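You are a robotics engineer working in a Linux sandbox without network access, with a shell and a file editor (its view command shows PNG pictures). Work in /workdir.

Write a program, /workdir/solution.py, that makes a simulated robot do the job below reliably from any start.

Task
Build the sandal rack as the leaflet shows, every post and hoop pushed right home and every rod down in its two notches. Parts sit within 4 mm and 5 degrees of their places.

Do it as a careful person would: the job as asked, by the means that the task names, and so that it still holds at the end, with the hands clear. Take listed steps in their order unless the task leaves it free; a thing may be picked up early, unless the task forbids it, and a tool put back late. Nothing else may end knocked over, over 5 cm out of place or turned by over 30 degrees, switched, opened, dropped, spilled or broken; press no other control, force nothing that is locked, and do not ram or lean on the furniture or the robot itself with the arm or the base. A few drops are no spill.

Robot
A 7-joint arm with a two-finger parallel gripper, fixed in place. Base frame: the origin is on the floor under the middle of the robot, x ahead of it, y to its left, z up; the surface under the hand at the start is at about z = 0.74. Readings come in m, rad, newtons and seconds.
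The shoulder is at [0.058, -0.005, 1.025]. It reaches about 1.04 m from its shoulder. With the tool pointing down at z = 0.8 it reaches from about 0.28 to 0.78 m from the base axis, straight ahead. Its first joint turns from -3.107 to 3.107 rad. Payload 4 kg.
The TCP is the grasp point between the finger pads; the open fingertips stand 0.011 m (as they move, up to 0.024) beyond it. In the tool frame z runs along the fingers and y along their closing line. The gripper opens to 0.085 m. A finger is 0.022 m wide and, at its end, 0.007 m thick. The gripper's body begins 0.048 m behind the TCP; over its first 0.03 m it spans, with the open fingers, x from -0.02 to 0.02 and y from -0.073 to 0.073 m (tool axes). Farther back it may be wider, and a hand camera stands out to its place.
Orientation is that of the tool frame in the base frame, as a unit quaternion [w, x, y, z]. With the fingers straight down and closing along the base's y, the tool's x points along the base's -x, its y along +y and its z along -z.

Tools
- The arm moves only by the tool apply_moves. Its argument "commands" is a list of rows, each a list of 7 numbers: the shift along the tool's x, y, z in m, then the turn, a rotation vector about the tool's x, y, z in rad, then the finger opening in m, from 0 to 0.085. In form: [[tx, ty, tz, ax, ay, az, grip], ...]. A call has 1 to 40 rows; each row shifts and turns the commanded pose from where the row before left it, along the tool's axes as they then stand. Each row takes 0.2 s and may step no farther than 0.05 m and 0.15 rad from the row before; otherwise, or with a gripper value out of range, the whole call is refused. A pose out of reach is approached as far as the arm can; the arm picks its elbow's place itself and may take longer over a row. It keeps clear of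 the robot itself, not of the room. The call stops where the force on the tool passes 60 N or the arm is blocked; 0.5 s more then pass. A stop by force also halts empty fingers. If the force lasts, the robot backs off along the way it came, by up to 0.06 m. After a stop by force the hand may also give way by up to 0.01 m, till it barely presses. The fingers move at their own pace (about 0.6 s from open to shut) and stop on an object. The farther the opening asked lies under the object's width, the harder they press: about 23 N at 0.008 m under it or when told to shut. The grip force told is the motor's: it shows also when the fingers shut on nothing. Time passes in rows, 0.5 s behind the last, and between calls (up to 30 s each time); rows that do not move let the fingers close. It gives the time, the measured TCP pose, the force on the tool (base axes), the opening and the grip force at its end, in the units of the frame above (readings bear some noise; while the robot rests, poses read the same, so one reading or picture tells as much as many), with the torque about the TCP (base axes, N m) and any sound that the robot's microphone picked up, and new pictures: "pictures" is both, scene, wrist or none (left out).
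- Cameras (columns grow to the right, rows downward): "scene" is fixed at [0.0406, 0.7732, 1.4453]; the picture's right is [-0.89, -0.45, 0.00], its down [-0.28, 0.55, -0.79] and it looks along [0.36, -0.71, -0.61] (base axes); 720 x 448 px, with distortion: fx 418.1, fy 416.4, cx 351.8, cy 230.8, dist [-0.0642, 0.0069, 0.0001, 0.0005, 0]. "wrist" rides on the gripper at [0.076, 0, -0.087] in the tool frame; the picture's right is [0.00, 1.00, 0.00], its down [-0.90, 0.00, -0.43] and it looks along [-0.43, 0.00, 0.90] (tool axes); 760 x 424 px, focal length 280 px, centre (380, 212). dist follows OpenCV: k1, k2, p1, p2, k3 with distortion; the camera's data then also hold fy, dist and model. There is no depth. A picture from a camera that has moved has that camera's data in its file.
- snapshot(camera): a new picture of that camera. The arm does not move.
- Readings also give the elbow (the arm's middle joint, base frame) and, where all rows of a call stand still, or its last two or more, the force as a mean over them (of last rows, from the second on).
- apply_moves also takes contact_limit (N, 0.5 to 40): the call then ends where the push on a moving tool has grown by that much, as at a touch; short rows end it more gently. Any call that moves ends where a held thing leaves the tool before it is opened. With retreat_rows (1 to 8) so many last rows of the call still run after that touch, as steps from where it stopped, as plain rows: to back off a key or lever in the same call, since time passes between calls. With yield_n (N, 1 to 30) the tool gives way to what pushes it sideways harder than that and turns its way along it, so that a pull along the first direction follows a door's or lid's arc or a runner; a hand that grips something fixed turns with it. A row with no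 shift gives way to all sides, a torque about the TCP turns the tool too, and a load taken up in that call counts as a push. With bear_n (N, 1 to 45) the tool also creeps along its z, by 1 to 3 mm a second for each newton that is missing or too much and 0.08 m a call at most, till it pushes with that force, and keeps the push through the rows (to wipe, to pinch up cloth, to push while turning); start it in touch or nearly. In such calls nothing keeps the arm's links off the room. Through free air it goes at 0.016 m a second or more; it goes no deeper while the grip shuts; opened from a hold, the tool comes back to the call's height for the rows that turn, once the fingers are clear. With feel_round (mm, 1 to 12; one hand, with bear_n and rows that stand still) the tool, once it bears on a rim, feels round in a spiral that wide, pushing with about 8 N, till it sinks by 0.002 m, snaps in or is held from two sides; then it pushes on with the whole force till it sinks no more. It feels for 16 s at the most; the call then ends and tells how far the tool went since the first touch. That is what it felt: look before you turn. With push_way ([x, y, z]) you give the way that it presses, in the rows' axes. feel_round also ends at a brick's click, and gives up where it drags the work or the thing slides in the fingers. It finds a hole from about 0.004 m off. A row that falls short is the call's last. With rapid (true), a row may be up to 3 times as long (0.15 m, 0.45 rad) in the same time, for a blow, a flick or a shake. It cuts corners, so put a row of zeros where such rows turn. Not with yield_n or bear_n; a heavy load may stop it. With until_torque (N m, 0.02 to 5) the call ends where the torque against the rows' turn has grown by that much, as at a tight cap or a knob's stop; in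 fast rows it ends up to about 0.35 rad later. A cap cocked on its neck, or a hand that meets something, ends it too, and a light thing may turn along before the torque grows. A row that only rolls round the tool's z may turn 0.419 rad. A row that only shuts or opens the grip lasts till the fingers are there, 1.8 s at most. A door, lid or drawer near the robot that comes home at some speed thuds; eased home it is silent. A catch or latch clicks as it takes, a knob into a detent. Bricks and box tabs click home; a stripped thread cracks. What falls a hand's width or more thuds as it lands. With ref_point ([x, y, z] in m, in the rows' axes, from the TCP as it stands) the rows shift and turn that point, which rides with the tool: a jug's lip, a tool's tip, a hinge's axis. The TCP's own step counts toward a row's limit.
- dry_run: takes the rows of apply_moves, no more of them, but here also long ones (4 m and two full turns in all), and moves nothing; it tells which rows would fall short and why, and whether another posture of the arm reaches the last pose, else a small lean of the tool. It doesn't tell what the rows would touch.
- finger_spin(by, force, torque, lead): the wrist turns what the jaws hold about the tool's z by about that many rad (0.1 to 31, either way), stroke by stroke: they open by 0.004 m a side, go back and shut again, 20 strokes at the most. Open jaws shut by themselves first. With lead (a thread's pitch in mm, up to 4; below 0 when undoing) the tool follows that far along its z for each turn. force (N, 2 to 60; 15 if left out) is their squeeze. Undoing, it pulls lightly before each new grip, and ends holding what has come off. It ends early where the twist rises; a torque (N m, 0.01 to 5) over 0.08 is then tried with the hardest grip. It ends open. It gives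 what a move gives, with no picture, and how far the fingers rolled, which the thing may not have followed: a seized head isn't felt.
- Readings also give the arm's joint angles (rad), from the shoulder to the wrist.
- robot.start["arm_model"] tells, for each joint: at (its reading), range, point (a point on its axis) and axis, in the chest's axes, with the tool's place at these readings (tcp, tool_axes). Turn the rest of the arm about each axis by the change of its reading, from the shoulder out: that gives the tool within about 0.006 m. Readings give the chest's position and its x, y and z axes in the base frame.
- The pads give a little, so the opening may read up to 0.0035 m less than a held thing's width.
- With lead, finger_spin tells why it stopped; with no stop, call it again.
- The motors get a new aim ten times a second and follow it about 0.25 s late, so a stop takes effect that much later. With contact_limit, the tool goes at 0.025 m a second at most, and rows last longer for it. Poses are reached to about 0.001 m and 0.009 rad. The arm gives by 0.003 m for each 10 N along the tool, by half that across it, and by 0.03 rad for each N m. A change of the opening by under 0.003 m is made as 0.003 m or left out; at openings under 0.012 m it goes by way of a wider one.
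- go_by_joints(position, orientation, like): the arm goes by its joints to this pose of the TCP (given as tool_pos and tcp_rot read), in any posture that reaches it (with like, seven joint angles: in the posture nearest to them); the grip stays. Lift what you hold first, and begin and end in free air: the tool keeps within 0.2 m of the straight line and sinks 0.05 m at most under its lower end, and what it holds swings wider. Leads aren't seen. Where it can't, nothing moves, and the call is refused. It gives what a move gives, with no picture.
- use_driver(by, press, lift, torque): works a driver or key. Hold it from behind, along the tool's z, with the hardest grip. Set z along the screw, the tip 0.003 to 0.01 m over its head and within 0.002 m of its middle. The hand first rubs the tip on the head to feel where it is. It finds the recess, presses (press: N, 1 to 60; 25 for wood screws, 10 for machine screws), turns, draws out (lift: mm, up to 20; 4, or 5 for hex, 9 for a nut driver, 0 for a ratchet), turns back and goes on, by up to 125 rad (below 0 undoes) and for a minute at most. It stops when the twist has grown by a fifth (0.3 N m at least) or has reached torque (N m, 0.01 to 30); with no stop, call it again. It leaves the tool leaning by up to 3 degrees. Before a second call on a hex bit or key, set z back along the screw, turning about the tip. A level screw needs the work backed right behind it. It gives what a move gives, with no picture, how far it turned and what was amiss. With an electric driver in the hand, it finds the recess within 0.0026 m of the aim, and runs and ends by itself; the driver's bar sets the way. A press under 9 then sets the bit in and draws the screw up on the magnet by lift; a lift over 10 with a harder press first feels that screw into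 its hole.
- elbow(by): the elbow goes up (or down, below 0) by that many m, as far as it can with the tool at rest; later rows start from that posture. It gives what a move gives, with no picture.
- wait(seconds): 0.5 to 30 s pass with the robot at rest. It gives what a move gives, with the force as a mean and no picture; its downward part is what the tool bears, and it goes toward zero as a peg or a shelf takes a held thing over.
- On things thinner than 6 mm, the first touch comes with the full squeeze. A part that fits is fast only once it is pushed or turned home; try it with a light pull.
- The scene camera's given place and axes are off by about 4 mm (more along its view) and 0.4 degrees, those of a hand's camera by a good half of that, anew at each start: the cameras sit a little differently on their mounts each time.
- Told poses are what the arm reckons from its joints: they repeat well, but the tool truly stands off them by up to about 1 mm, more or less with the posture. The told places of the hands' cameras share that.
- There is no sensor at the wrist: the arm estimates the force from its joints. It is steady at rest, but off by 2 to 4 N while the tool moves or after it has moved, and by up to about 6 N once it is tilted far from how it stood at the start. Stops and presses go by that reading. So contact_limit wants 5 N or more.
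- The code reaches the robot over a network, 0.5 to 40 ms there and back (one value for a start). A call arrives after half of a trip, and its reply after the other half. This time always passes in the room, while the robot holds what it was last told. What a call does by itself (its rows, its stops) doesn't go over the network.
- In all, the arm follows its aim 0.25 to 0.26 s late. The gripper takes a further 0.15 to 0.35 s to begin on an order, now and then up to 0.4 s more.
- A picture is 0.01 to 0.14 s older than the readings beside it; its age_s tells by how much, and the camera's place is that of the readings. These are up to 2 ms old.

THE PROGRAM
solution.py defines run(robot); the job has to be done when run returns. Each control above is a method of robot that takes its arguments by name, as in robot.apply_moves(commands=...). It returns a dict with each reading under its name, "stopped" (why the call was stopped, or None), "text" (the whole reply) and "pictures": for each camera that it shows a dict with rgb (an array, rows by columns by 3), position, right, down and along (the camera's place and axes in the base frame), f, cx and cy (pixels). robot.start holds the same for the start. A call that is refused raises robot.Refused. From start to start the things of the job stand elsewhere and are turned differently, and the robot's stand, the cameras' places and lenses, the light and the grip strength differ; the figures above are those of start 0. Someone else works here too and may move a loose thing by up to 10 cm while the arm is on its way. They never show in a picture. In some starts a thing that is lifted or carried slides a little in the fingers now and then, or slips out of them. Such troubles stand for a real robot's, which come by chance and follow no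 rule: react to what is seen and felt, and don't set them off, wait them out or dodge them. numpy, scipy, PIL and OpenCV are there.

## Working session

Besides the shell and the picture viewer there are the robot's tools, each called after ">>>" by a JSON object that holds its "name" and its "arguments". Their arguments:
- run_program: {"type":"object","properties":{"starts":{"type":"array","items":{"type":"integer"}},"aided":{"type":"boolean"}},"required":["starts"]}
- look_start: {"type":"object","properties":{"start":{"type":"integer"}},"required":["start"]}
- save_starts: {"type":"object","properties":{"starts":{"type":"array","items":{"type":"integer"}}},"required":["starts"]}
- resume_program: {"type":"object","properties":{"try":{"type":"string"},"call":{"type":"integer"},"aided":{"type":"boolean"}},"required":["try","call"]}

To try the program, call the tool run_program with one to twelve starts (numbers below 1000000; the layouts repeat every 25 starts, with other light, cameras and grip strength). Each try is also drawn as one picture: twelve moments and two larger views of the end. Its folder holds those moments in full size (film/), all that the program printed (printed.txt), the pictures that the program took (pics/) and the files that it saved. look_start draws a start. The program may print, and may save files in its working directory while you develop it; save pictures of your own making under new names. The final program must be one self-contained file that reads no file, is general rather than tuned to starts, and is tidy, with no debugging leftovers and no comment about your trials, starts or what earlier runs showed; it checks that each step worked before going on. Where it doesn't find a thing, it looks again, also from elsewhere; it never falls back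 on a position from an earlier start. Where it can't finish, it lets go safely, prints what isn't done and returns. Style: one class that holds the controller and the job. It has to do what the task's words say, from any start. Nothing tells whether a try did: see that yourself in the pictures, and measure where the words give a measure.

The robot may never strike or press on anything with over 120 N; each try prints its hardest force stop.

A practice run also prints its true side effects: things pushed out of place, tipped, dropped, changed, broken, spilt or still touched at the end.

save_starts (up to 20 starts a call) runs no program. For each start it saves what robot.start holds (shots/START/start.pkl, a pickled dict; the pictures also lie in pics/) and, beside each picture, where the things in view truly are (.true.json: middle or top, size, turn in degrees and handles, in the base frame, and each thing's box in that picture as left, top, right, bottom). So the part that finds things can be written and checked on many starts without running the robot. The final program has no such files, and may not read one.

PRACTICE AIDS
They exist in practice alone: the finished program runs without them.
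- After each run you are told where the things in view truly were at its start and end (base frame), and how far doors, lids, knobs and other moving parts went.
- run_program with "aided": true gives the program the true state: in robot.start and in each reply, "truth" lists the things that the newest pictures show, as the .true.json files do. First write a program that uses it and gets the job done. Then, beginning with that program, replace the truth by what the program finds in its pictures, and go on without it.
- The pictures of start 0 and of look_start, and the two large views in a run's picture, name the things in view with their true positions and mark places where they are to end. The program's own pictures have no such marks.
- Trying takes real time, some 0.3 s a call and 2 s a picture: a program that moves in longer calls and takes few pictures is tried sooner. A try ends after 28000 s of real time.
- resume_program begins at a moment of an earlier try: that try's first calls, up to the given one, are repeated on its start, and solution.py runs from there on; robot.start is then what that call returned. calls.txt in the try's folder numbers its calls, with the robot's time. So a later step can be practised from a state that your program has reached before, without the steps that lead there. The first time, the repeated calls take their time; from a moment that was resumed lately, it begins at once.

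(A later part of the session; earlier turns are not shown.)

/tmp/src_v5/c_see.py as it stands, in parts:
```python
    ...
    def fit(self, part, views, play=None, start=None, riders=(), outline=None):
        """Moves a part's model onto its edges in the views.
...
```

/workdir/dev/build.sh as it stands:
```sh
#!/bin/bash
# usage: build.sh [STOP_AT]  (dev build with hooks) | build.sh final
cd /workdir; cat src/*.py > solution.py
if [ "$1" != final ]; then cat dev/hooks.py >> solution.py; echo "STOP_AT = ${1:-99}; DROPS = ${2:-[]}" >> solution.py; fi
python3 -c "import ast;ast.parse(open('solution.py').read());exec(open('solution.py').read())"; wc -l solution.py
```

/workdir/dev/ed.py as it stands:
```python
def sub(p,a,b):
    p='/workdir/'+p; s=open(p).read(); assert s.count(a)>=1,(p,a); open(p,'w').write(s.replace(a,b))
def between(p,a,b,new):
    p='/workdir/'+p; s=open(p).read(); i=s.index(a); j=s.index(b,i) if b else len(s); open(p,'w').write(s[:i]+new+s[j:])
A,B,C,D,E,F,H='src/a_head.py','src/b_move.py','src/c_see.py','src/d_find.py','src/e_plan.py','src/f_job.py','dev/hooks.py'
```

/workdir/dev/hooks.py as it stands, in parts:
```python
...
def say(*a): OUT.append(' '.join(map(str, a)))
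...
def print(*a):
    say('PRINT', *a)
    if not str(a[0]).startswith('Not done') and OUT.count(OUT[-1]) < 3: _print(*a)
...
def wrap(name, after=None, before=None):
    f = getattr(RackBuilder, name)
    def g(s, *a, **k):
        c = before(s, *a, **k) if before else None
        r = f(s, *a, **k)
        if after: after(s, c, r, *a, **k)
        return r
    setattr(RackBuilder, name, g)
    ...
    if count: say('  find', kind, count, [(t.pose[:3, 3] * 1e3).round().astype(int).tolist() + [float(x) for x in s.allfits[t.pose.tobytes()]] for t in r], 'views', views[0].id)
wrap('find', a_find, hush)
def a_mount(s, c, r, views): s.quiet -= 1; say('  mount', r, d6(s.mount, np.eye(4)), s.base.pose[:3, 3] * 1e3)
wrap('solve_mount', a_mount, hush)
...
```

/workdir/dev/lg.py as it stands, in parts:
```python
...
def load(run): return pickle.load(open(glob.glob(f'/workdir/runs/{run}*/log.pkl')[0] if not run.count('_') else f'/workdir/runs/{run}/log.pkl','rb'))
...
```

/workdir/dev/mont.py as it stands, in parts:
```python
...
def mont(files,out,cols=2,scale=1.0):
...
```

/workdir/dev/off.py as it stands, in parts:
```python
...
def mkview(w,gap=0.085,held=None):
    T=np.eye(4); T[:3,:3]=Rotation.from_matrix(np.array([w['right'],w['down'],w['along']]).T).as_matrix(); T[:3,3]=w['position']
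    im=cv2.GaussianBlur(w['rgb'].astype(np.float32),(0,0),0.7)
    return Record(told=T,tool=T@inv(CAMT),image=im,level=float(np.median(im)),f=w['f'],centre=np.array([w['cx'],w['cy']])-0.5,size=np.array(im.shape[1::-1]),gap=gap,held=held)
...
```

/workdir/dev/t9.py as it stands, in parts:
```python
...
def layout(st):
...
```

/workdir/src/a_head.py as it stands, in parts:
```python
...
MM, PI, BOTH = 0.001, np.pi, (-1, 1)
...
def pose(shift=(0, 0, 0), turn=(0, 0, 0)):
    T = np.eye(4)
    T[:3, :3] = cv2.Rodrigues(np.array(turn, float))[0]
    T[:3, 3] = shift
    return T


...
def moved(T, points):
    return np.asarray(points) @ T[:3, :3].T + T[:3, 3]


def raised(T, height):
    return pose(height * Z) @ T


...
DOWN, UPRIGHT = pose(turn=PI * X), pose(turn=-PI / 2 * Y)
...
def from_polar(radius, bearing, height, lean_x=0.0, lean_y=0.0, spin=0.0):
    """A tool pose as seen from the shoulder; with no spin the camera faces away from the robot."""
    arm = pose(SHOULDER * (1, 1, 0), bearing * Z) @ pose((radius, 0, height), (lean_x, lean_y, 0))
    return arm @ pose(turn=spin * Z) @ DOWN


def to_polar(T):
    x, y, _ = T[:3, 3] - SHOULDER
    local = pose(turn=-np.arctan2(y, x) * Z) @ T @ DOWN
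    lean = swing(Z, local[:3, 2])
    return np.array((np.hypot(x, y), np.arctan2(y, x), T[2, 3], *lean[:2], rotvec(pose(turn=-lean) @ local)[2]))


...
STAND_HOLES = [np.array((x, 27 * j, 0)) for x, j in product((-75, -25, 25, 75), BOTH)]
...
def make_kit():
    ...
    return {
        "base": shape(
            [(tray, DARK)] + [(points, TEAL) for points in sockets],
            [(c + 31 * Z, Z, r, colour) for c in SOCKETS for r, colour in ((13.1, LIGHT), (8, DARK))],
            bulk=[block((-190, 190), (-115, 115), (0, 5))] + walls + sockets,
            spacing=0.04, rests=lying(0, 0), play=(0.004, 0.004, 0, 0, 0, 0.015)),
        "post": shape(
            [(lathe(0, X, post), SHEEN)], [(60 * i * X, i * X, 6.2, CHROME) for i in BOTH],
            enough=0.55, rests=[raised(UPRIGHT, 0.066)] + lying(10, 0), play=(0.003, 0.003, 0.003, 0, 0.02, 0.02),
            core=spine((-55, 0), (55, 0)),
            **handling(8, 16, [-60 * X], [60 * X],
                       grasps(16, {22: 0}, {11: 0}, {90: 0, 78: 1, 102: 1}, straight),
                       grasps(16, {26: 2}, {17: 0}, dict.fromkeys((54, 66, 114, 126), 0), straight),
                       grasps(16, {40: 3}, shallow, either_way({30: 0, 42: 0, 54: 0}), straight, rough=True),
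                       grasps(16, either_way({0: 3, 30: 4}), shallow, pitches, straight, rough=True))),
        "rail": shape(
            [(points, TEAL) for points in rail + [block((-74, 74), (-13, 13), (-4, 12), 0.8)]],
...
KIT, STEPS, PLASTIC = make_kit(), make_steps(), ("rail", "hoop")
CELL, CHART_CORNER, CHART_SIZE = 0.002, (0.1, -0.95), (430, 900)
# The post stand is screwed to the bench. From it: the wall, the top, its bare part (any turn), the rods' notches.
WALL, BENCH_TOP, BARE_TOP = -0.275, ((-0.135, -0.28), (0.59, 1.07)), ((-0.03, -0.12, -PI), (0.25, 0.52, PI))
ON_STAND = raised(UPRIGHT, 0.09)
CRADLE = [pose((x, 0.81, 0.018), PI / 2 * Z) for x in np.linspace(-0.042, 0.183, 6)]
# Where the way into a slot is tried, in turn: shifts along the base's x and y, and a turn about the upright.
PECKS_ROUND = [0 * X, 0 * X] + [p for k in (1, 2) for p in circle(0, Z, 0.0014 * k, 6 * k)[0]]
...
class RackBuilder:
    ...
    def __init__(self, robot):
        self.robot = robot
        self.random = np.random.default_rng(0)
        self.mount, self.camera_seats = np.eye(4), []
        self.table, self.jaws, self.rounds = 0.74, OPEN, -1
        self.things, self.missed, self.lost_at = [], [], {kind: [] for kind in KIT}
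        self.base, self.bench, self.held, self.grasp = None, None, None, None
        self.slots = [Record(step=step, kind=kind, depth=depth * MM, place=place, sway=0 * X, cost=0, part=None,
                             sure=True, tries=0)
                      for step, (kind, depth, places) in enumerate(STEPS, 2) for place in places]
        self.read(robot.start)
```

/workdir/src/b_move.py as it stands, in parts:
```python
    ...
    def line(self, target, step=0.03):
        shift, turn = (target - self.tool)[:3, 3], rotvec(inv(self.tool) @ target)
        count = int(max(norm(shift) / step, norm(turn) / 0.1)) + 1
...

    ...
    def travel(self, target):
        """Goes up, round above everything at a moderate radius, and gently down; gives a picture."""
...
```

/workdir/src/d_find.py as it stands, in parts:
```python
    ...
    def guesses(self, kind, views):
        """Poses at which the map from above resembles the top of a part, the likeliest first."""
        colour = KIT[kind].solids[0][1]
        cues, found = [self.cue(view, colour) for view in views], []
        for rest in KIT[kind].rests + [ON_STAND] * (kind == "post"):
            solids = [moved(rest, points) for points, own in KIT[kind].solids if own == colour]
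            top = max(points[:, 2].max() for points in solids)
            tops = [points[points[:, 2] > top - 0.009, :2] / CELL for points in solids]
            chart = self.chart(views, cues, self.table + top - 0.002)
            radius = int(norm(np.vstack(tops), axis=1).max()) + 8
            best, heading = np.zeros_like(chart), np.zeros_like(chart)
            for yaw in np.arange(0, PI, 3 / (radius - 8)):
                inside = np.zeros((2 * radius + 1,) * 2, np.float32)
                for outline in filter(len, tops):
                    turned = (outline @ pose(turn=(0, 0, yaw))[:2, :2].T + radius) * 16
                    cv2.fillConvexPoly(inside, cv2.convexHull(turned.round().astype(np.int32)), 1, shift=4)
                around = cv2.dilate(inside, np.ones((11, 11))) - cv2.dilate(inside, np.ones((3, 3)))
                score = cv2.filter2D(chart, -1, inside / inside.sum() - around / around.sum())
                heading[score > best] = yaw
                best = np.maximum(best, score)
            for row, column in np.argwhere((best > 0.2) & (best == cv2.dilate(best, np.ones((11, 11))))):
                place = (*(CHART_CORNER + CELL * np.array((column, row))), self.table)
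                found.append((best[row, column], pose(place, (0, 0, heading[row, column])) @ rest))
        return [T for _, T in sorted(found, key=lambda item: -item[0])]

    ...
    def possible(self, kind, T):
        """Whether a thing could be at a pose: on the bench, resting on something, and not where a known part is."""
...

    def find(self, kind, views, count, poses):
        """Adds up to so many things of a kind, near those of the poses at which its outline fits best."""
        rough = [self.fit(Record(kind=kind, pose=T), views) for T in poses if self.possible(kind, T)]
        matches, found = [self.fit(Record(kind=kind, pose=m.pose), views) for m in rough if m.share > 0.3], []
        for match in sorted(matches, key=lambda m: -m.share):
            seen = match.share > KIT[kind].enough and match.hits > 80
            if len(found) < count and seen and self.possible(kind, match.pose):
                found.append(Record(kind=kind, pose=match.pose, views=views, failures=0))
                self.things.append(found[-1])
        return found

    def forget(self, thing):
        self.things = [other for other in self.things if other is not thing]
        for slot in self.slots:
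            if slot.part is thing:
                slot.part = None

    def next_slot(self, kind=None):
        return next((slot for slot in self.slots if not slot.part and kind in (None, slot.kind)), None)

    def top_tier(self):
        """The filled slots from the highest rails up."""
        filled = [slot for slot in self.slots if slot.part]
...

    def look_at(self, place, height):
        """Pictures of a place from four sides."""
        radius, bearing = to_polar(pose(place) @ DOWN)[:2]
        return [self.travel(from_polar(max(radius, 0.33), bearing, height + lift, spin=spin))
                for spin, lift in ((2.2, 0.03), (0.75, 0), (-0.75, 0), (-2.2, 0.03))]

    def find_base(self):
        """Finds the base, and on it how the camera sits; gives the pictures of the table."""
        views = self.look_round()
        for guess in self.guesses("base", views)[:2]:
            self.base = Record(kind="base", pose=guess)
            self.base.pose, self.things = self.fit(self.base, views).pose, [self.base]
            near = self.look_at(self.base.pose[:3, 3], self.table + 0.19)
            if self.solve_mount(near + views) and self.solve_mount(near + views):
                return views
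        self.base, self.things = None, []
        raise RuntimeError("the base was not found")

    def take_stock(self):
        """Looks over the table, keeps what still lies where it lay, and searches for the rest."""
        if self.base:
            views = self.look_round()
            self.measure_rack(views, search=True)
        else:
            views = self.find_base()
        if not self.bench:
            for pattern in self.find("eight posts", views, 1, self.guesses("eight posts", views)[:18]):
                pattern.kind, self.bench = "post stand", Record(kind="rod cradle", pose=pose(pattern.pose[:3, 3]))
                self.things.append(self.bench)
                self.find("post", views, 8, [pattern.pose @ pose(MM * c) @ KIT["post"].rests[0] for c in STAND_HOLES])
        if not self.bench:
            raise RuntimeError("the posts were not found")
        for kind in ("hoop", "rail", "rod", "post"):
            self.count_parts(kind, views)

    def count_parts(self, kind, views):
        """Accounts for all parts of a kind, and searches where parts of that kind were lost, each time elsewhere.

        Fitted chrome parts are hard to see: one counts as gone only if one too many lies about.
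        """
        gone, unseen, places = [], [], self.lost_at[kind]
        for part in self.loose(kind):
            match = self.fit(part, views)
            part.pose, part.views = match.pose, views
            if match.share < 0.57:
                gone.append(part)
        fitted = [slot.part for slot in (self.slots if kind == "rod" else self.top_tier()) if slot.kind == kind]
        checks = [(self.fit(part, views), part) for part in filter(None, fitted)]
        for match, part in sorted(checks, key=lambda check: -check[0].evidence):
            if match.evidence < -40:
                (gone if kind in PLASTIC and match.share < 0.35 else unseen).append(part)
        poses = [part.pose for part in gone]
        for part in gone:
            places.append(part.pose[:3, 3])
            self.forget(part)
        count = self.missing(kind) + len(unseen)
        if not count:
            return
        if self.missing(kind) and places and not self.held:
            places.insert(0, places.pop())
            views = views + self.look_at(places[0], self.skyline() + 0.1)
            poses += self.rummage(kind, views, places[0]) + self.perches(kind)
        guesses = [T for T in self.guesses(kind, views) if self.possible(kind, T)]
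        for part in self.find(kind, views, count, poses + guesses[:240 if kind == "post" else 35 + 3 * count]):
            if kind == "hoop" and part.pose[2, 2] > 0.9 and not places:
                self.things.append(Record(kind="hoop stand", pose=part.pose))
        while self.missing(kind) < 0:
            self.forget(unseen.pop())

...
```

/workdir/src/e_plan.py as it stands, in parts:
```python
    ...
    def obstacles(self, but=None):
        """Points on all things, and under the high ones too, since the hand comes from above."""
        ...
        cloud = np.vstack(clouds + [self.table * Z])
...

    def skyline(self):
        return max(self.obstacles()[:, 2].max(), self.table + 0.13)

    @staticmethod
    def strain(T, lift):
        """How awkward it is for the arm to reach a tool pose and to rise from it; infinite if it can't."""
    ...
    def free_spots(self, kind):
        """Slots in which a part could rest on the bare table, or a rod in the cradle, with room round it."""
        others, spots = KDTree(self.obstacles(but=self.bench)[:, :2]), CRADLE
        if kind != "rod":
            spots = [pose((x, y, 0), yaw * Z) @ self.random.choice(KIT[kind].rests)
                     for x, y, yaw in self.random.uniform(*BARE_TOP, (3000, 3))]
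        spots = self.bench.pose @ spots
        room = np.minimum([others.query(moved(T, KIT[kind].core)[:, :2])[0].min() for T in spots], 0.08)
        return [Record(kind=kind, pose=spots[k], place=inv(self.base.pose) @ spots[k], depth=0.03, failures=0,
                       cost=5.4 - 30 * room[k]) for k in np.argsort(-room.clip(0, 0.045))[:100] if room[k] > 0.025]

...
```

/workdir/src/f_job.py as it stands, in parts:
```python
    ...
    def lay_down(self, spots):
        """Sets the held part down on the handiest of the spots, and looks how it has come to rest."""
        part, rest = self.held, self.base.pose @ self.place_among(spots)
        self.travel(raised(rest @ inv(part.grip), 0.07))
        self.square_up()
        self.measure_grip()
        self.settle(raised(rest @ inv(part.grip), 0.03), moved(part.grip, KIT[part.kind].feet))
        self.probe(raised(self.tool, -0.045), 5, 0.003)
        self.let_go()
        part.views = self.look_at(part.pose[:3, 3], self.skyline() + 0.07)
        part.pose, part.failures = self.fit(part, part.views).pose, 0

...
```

View /workdir/pics/a.png

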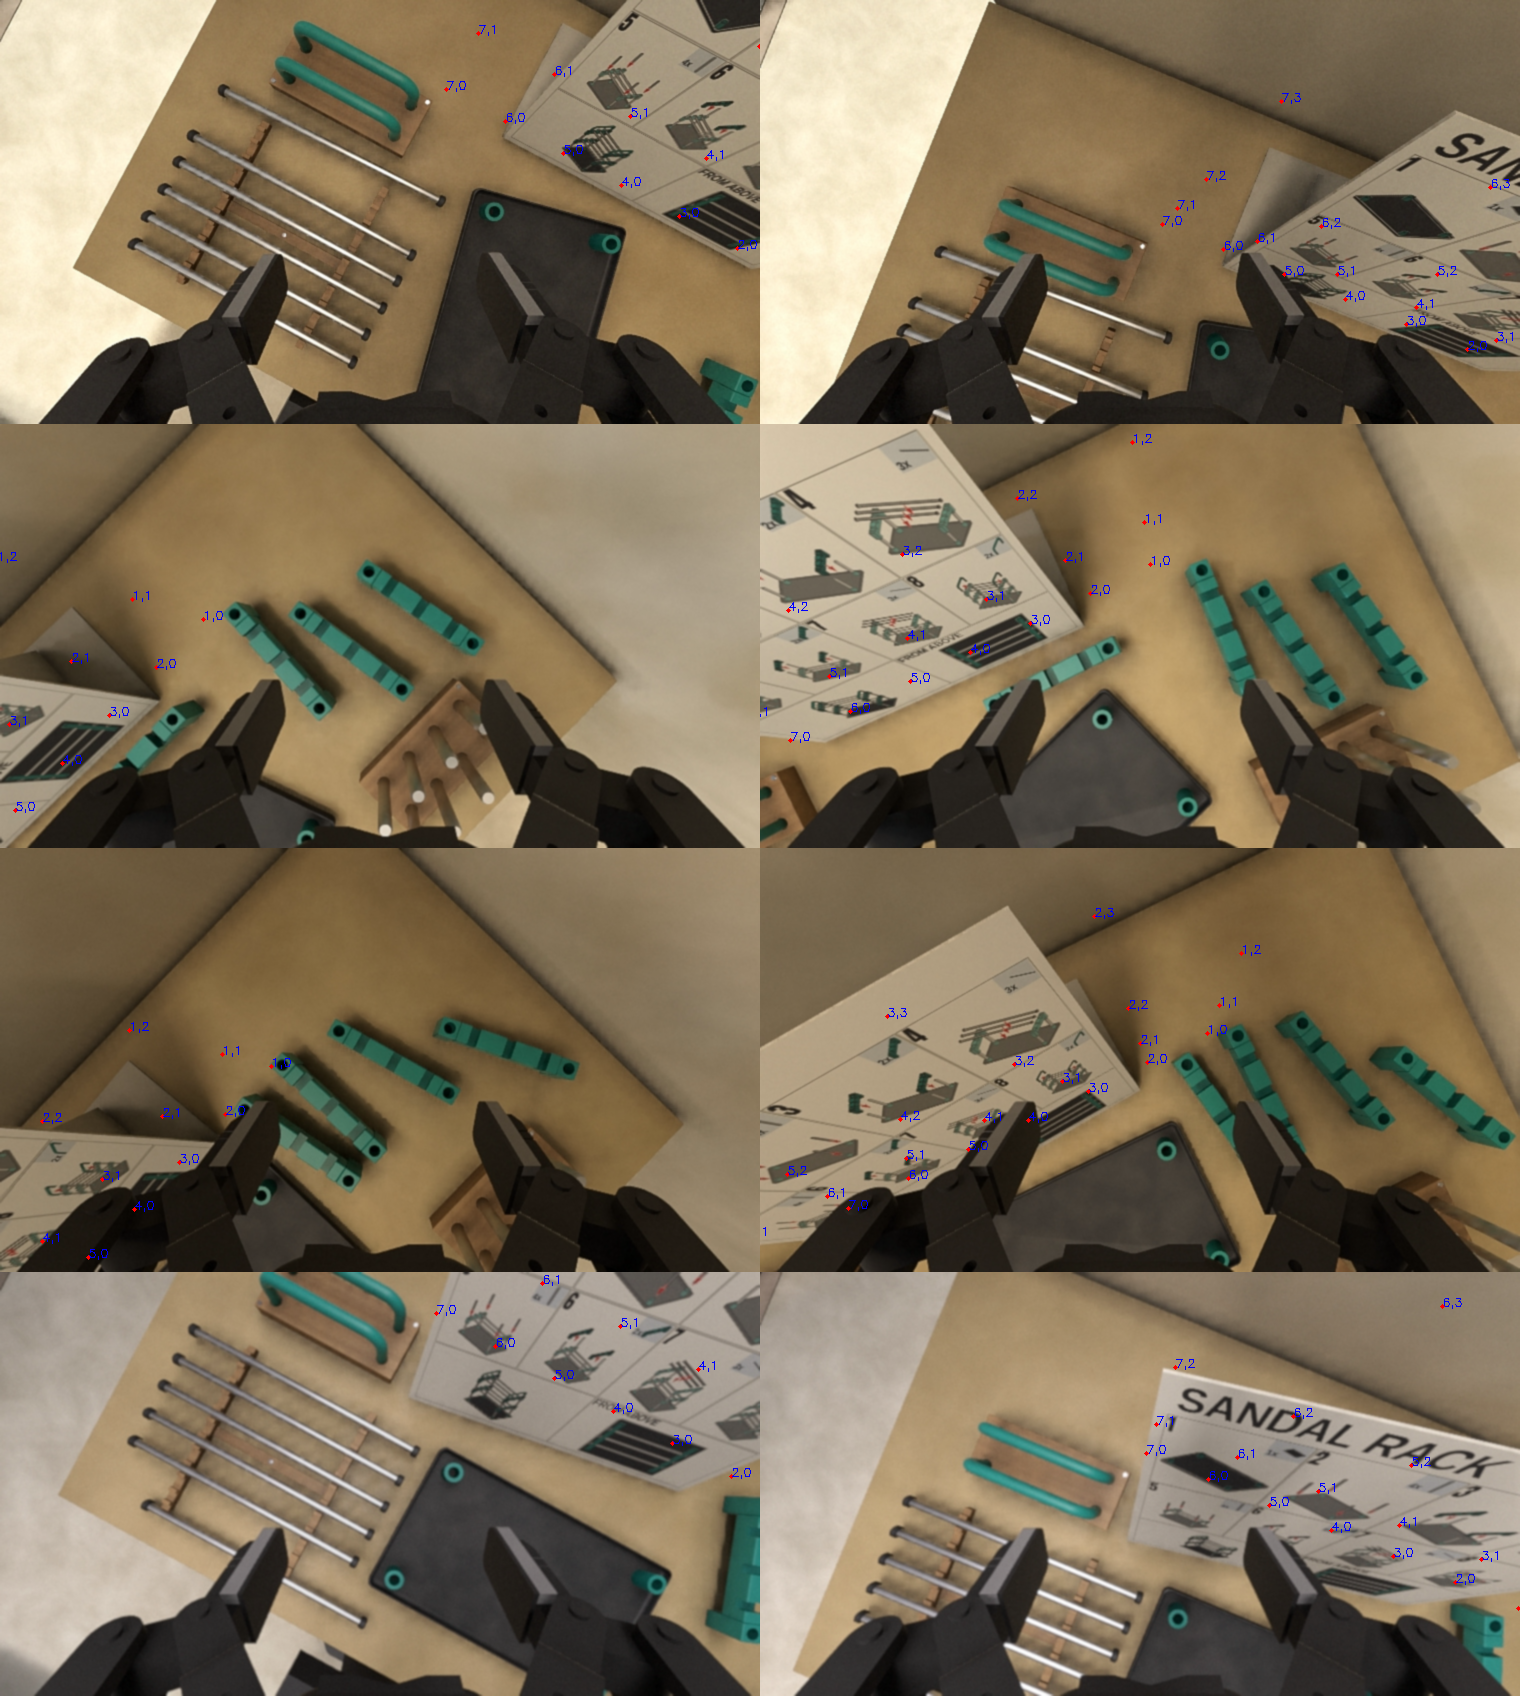

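```bash
cd /workdir/dev; python3 - <<'E'
from t9 import *
ims=[]
for st in range(25):
    b=layout(st); S=pickle.load(open(f'/workdir/shots/{st}/start.pkl','rb'))['pictures']['scene']
    xs=np.arange(.62,.0,-.004); ys=np.arange(.9,-.1,-.004); P=np.stack(np.broadcast_arrays(xs[:,None],ys[None],0.),-1).reshape(-1,3)+b.bench.pose[:3,3]
    c=(P-S['position'])@np.array([S['right'],S['down'],S['along']]).T; u=c[:,:2]/c[:,2:]; r2=(u**2).sum(1,keepdims=True); d=S.get('dist',[0,0]); u=u*(1+d[0]*r2+d[1]*r2**2)*S['f']+(S['cx'],S['cy'])
    im=cv2.remap(S['rgb'][:,:,::-1].copy(),u.reshape(len(xs),len(ys),2).astype(np.float32),None,1)
    for x in(.25,.35): cv2.line(im,(0,int((.62-x)/.004)),(250,int((.62-x)/.004)),(0,0,255),1)
    for y in(.2,.7): cv2.line(im,(int((.9-y)/.004),0),(int((.9-y)/.004),200),(255,0,0),1)
    cv2.putText(im,str(st),(3,15),0,.5,(255,0,255),2); ims.append(im)
mont(ims,'/workdir/pics/a.png',5)
E
```

```text
(no output)
```

View /workdir/pics/a.png

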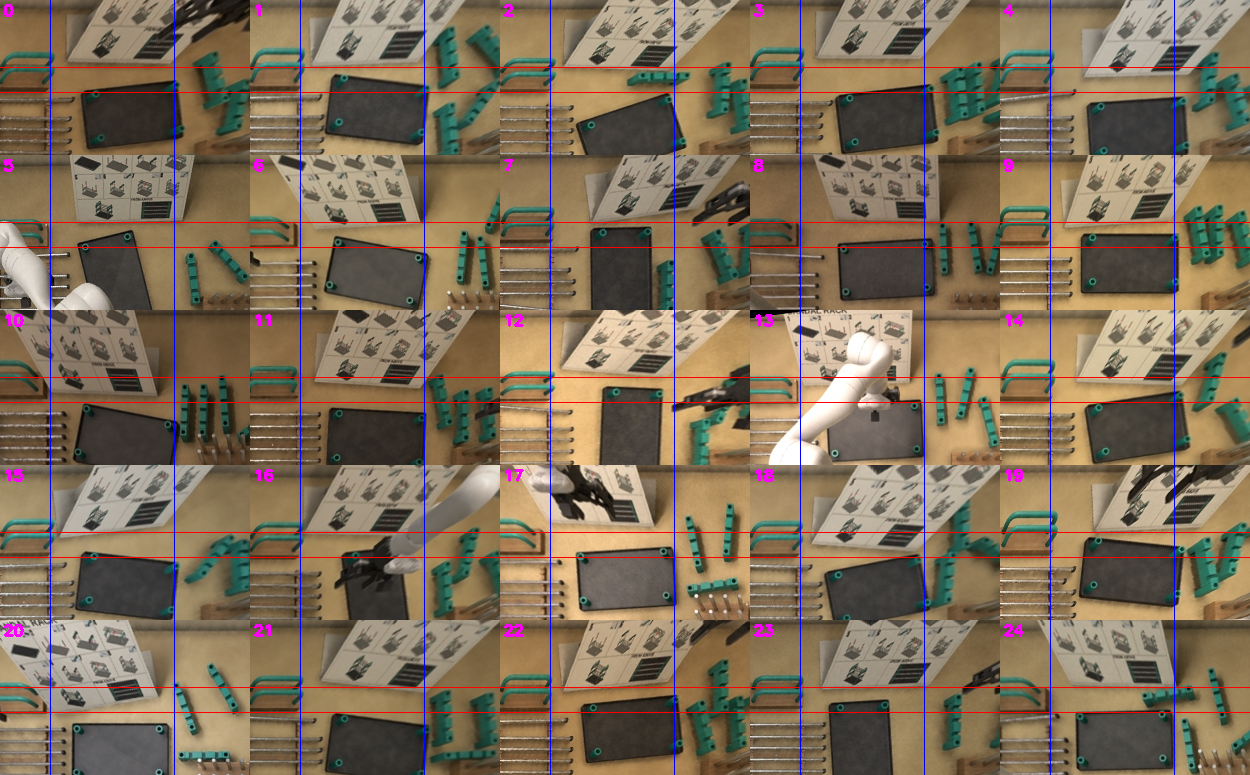

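```bash
cd /workdir/dev; cat > tt.py <<'E'
from ed import *
between(A,"# The post stand is screwed","# Where the way into",'''# The post stand is screwed to the bench. From it: the wall, the top, its bare part (any turn), the strip in which
# the leaflet stands, and the notches of the rods' cradle.
WALL, BENCH_TOP, BARE_TOP = -0.275, ((-0.135, -0.28), (0.59, 1.07)), ((-0.03, -0.12, -PI), (0.25, 0.52, PI))
LEAFLET = np.linspace((0.27, 0.13, 0), (0.27, 0.72, 0))
CRADLE = [pose((x, 0.81, 0.018), PI / 2 * Z) for x in np.linspace(-0.042, 0.183, 6)]
POST_ON_STAND = raised(UPRIGHT, 0.09)
''')
sub(D,"[ON_STAND]","[POST_ON_STAND]")
sub(A,"enough=0.55, rests=[raised(UPRIGHT","enough=0.58, rests=[raised(UPRIGHT")
between(E,"    def skyline(","    @staticmethod\n    def strain",'''    def skyline(self, place=0 * X, radius=np.inf):
        cloud = self.obstacles()
        return cloud[norm((cloud - place)[:, :2], axis=1) < radius, 2].max(initial=self.table + 0.13)

''')
sub(E,"        others, spots = KDTree(self.obstacles(but=self.bench)[:, :2]), CRADLE\n","        others = KDTree(np.vstack([self.obstacles(but=self.bench), moved(self.bench.pose, LEAFLET)])[:, :2])\n        spots = CRADLE\n")
between(D,"    def look_at(","    def find_base",'''    def look_at(self, place, clearance):
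        """Pictures of a place from four sides, with the hand so high over what stands there."""
        radius, bearing = np.clip(to_polar(pose(place) @ DOWN)[:2], (0.33, -PI), (0.6, PI))
        height = self.skyline(from_polar(radius, bearing, 0)[:3, 3], 0.16) + clearance
        return [self.travel(from_polar(radius, bearing, height + lift, spin=spin))
                for spin, lift in ((2.2, 0.03), (0.75, 0), (-0.75, 0), (-2.2, 0.03))]

''')
sub(D,"self.look_at(self.base.pose[:3, 3], self.table + 0.19)","self.look_at(self.base.pose[:3, 3], 0.06)")
sub(D,"self.look_at(places[0], self.skyline() + 0.1)","self.look_at(places[0], 0.08)")
sub(F,"self.look_at(part.pose[:3, 3], self.skyline() + 0.07)","self.look_at(part.pose[:3, 3], 0.07)")
between(D,"    def find(self","    def forget",'''    def find(self, kind, views, count, poses):
        """Adds up to so many things of a kind, near those of the poses at which its outline fits best.

        If there are too few, the next best match is noted as a place for a closer look.
        """
        def clear(match):
            return match.share > KIT[kind].enough and match.hits > 80

        rough = [self.fit(Record(kind=kind, pose=T), views) for T in poses if self.possible(kind, T)]
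        matches, found = [self.fit(Record(kind=kind, pose=m.pose), views) for m in rough if m.share > 0.3], []
        for match in sorted(matches, key=lambda m: -m.share - clear(m)):
            if len(found) == count or not self.possible(kind, match.pose):
                continue
            if not clear(match):
                if all(norm(match.pose[:2, 3] - place[:2]) > 0.08 for place in self.lost_at[kind]):
                    self.lost_at[kind].append(match.pose[:3, 3])
                break
            found.append(Record(kind=kind, pose=match.pose, views=views, failures=0))
            self.things.append(found[-1])
        return found

''')
sub(D,"""                gone.append(part)
        fitted""","""                gone.append(part)
            elif match.share < 0.7 and part.failures:
                unseen.append(part)
        fitted""")
sub(D,"Fitted chrome parts are hard to see: one counts as gone only if one too many lies about.","Chrome parts can be hard to see: a doubtful one counts as gone only if one too many lies about.")
sub(D,"part.pose[2, 2] > 0.9 and not places:","part.pose[2, 2] > 0.9 and part.pose[2, 3] < self.table + 0.08:")
sub(H,"wrap('find', a_find, hush)","wrap('find', a_find, hush)\nwrap('look_at', lambda s, c, r, place, h: say('  look_at', place * 1e3, round(s.tool[2, 3], 2)))")
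E
python3 tt.py; grep -h "find post 8" ../runs/0[12]*/trace.txt | python3 -c "
import sys,re,ast
print([min(p[3] for p in ast.literal_eval(l[l.index('[['):l.index(']]')+2])) for l in sys.stdin])
"; grep -h "find post 8" ../runs/0[12]*/trace.txt | awk '{print gsub(/\], \[/,"")+1}' | tr '\n' ' '; ./build.sh 99 "[[0,1,2,3,99,99,99,99],[4,5,13,14,99,99],[9,10,11,12,99],[6,7,8,15,16,17],[18,19,99]]"
```

```text
[0.87, 0.68, 0.75, 0.69, 0.87, 0.7, 0.65, 0.63, 0.62, 0.6, 0.7, 0.66, 0.66, 0.68, 0.67, 0.73, 0.72, 0.6, 0.7, 0.71, 0.7, 0.64, 0.72, 0.65, 0.69, 0.66, 0.64, 0.7, 0.76, 0.67, 0.71, 0.63, 0.65, 0.68, 0.68, 0.67, 0.66, 0.72, 0.67, 0.69, 0.63, 0.76, 0.75, 0.7, 0.68, 0.74]
8 8 8 8 8 8 8 8 8 8 8 8 8 8 8 8 8 7 8 8 8 8 8 8 8 6 8 8 8 8 8 8 8 8 8 8 8 8 8 8 8 8 8 8 8 8 1481 solution.py
```

```bash
cd /workdir/dev; cat > tt.py <<'E'
from ed import *
sub(D,'''                self.find("post", views, 8, [pattern.pose @ pose(MM * c) @ KIT["post"].rests[0] for c in STAND_HOLES])''','''                self.in_stand = [pattern.pose @ pose(MM * c) @ KIT["post"].rests[0] for c in STAND_HOLES]
                self.find("post", views, 8, self.in_stand)''')
sub(D,"        poses = [part.pose for part in gone]\n","        poses = [part.pose for part in gone] + (self.in_stand if kind == \"post\" else [])\n")
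sub(A,"self.things, self.missed, self.lost_at = [], [], {kind: [] for kind in KIT}","self.things, self.in_stand, self.missed, self.lost_at = [], [], [], {kind: [] for kind in KIT}")
E
python3 tt.py; ./build.sh 99 "[[0,1,2,3,99,99,99,99],[4,5,13,14,99,99],[9,10,11,12,99],[6,7,8,15,16,17],[18,19,99]]"
```

```text
1482 solution.py
```

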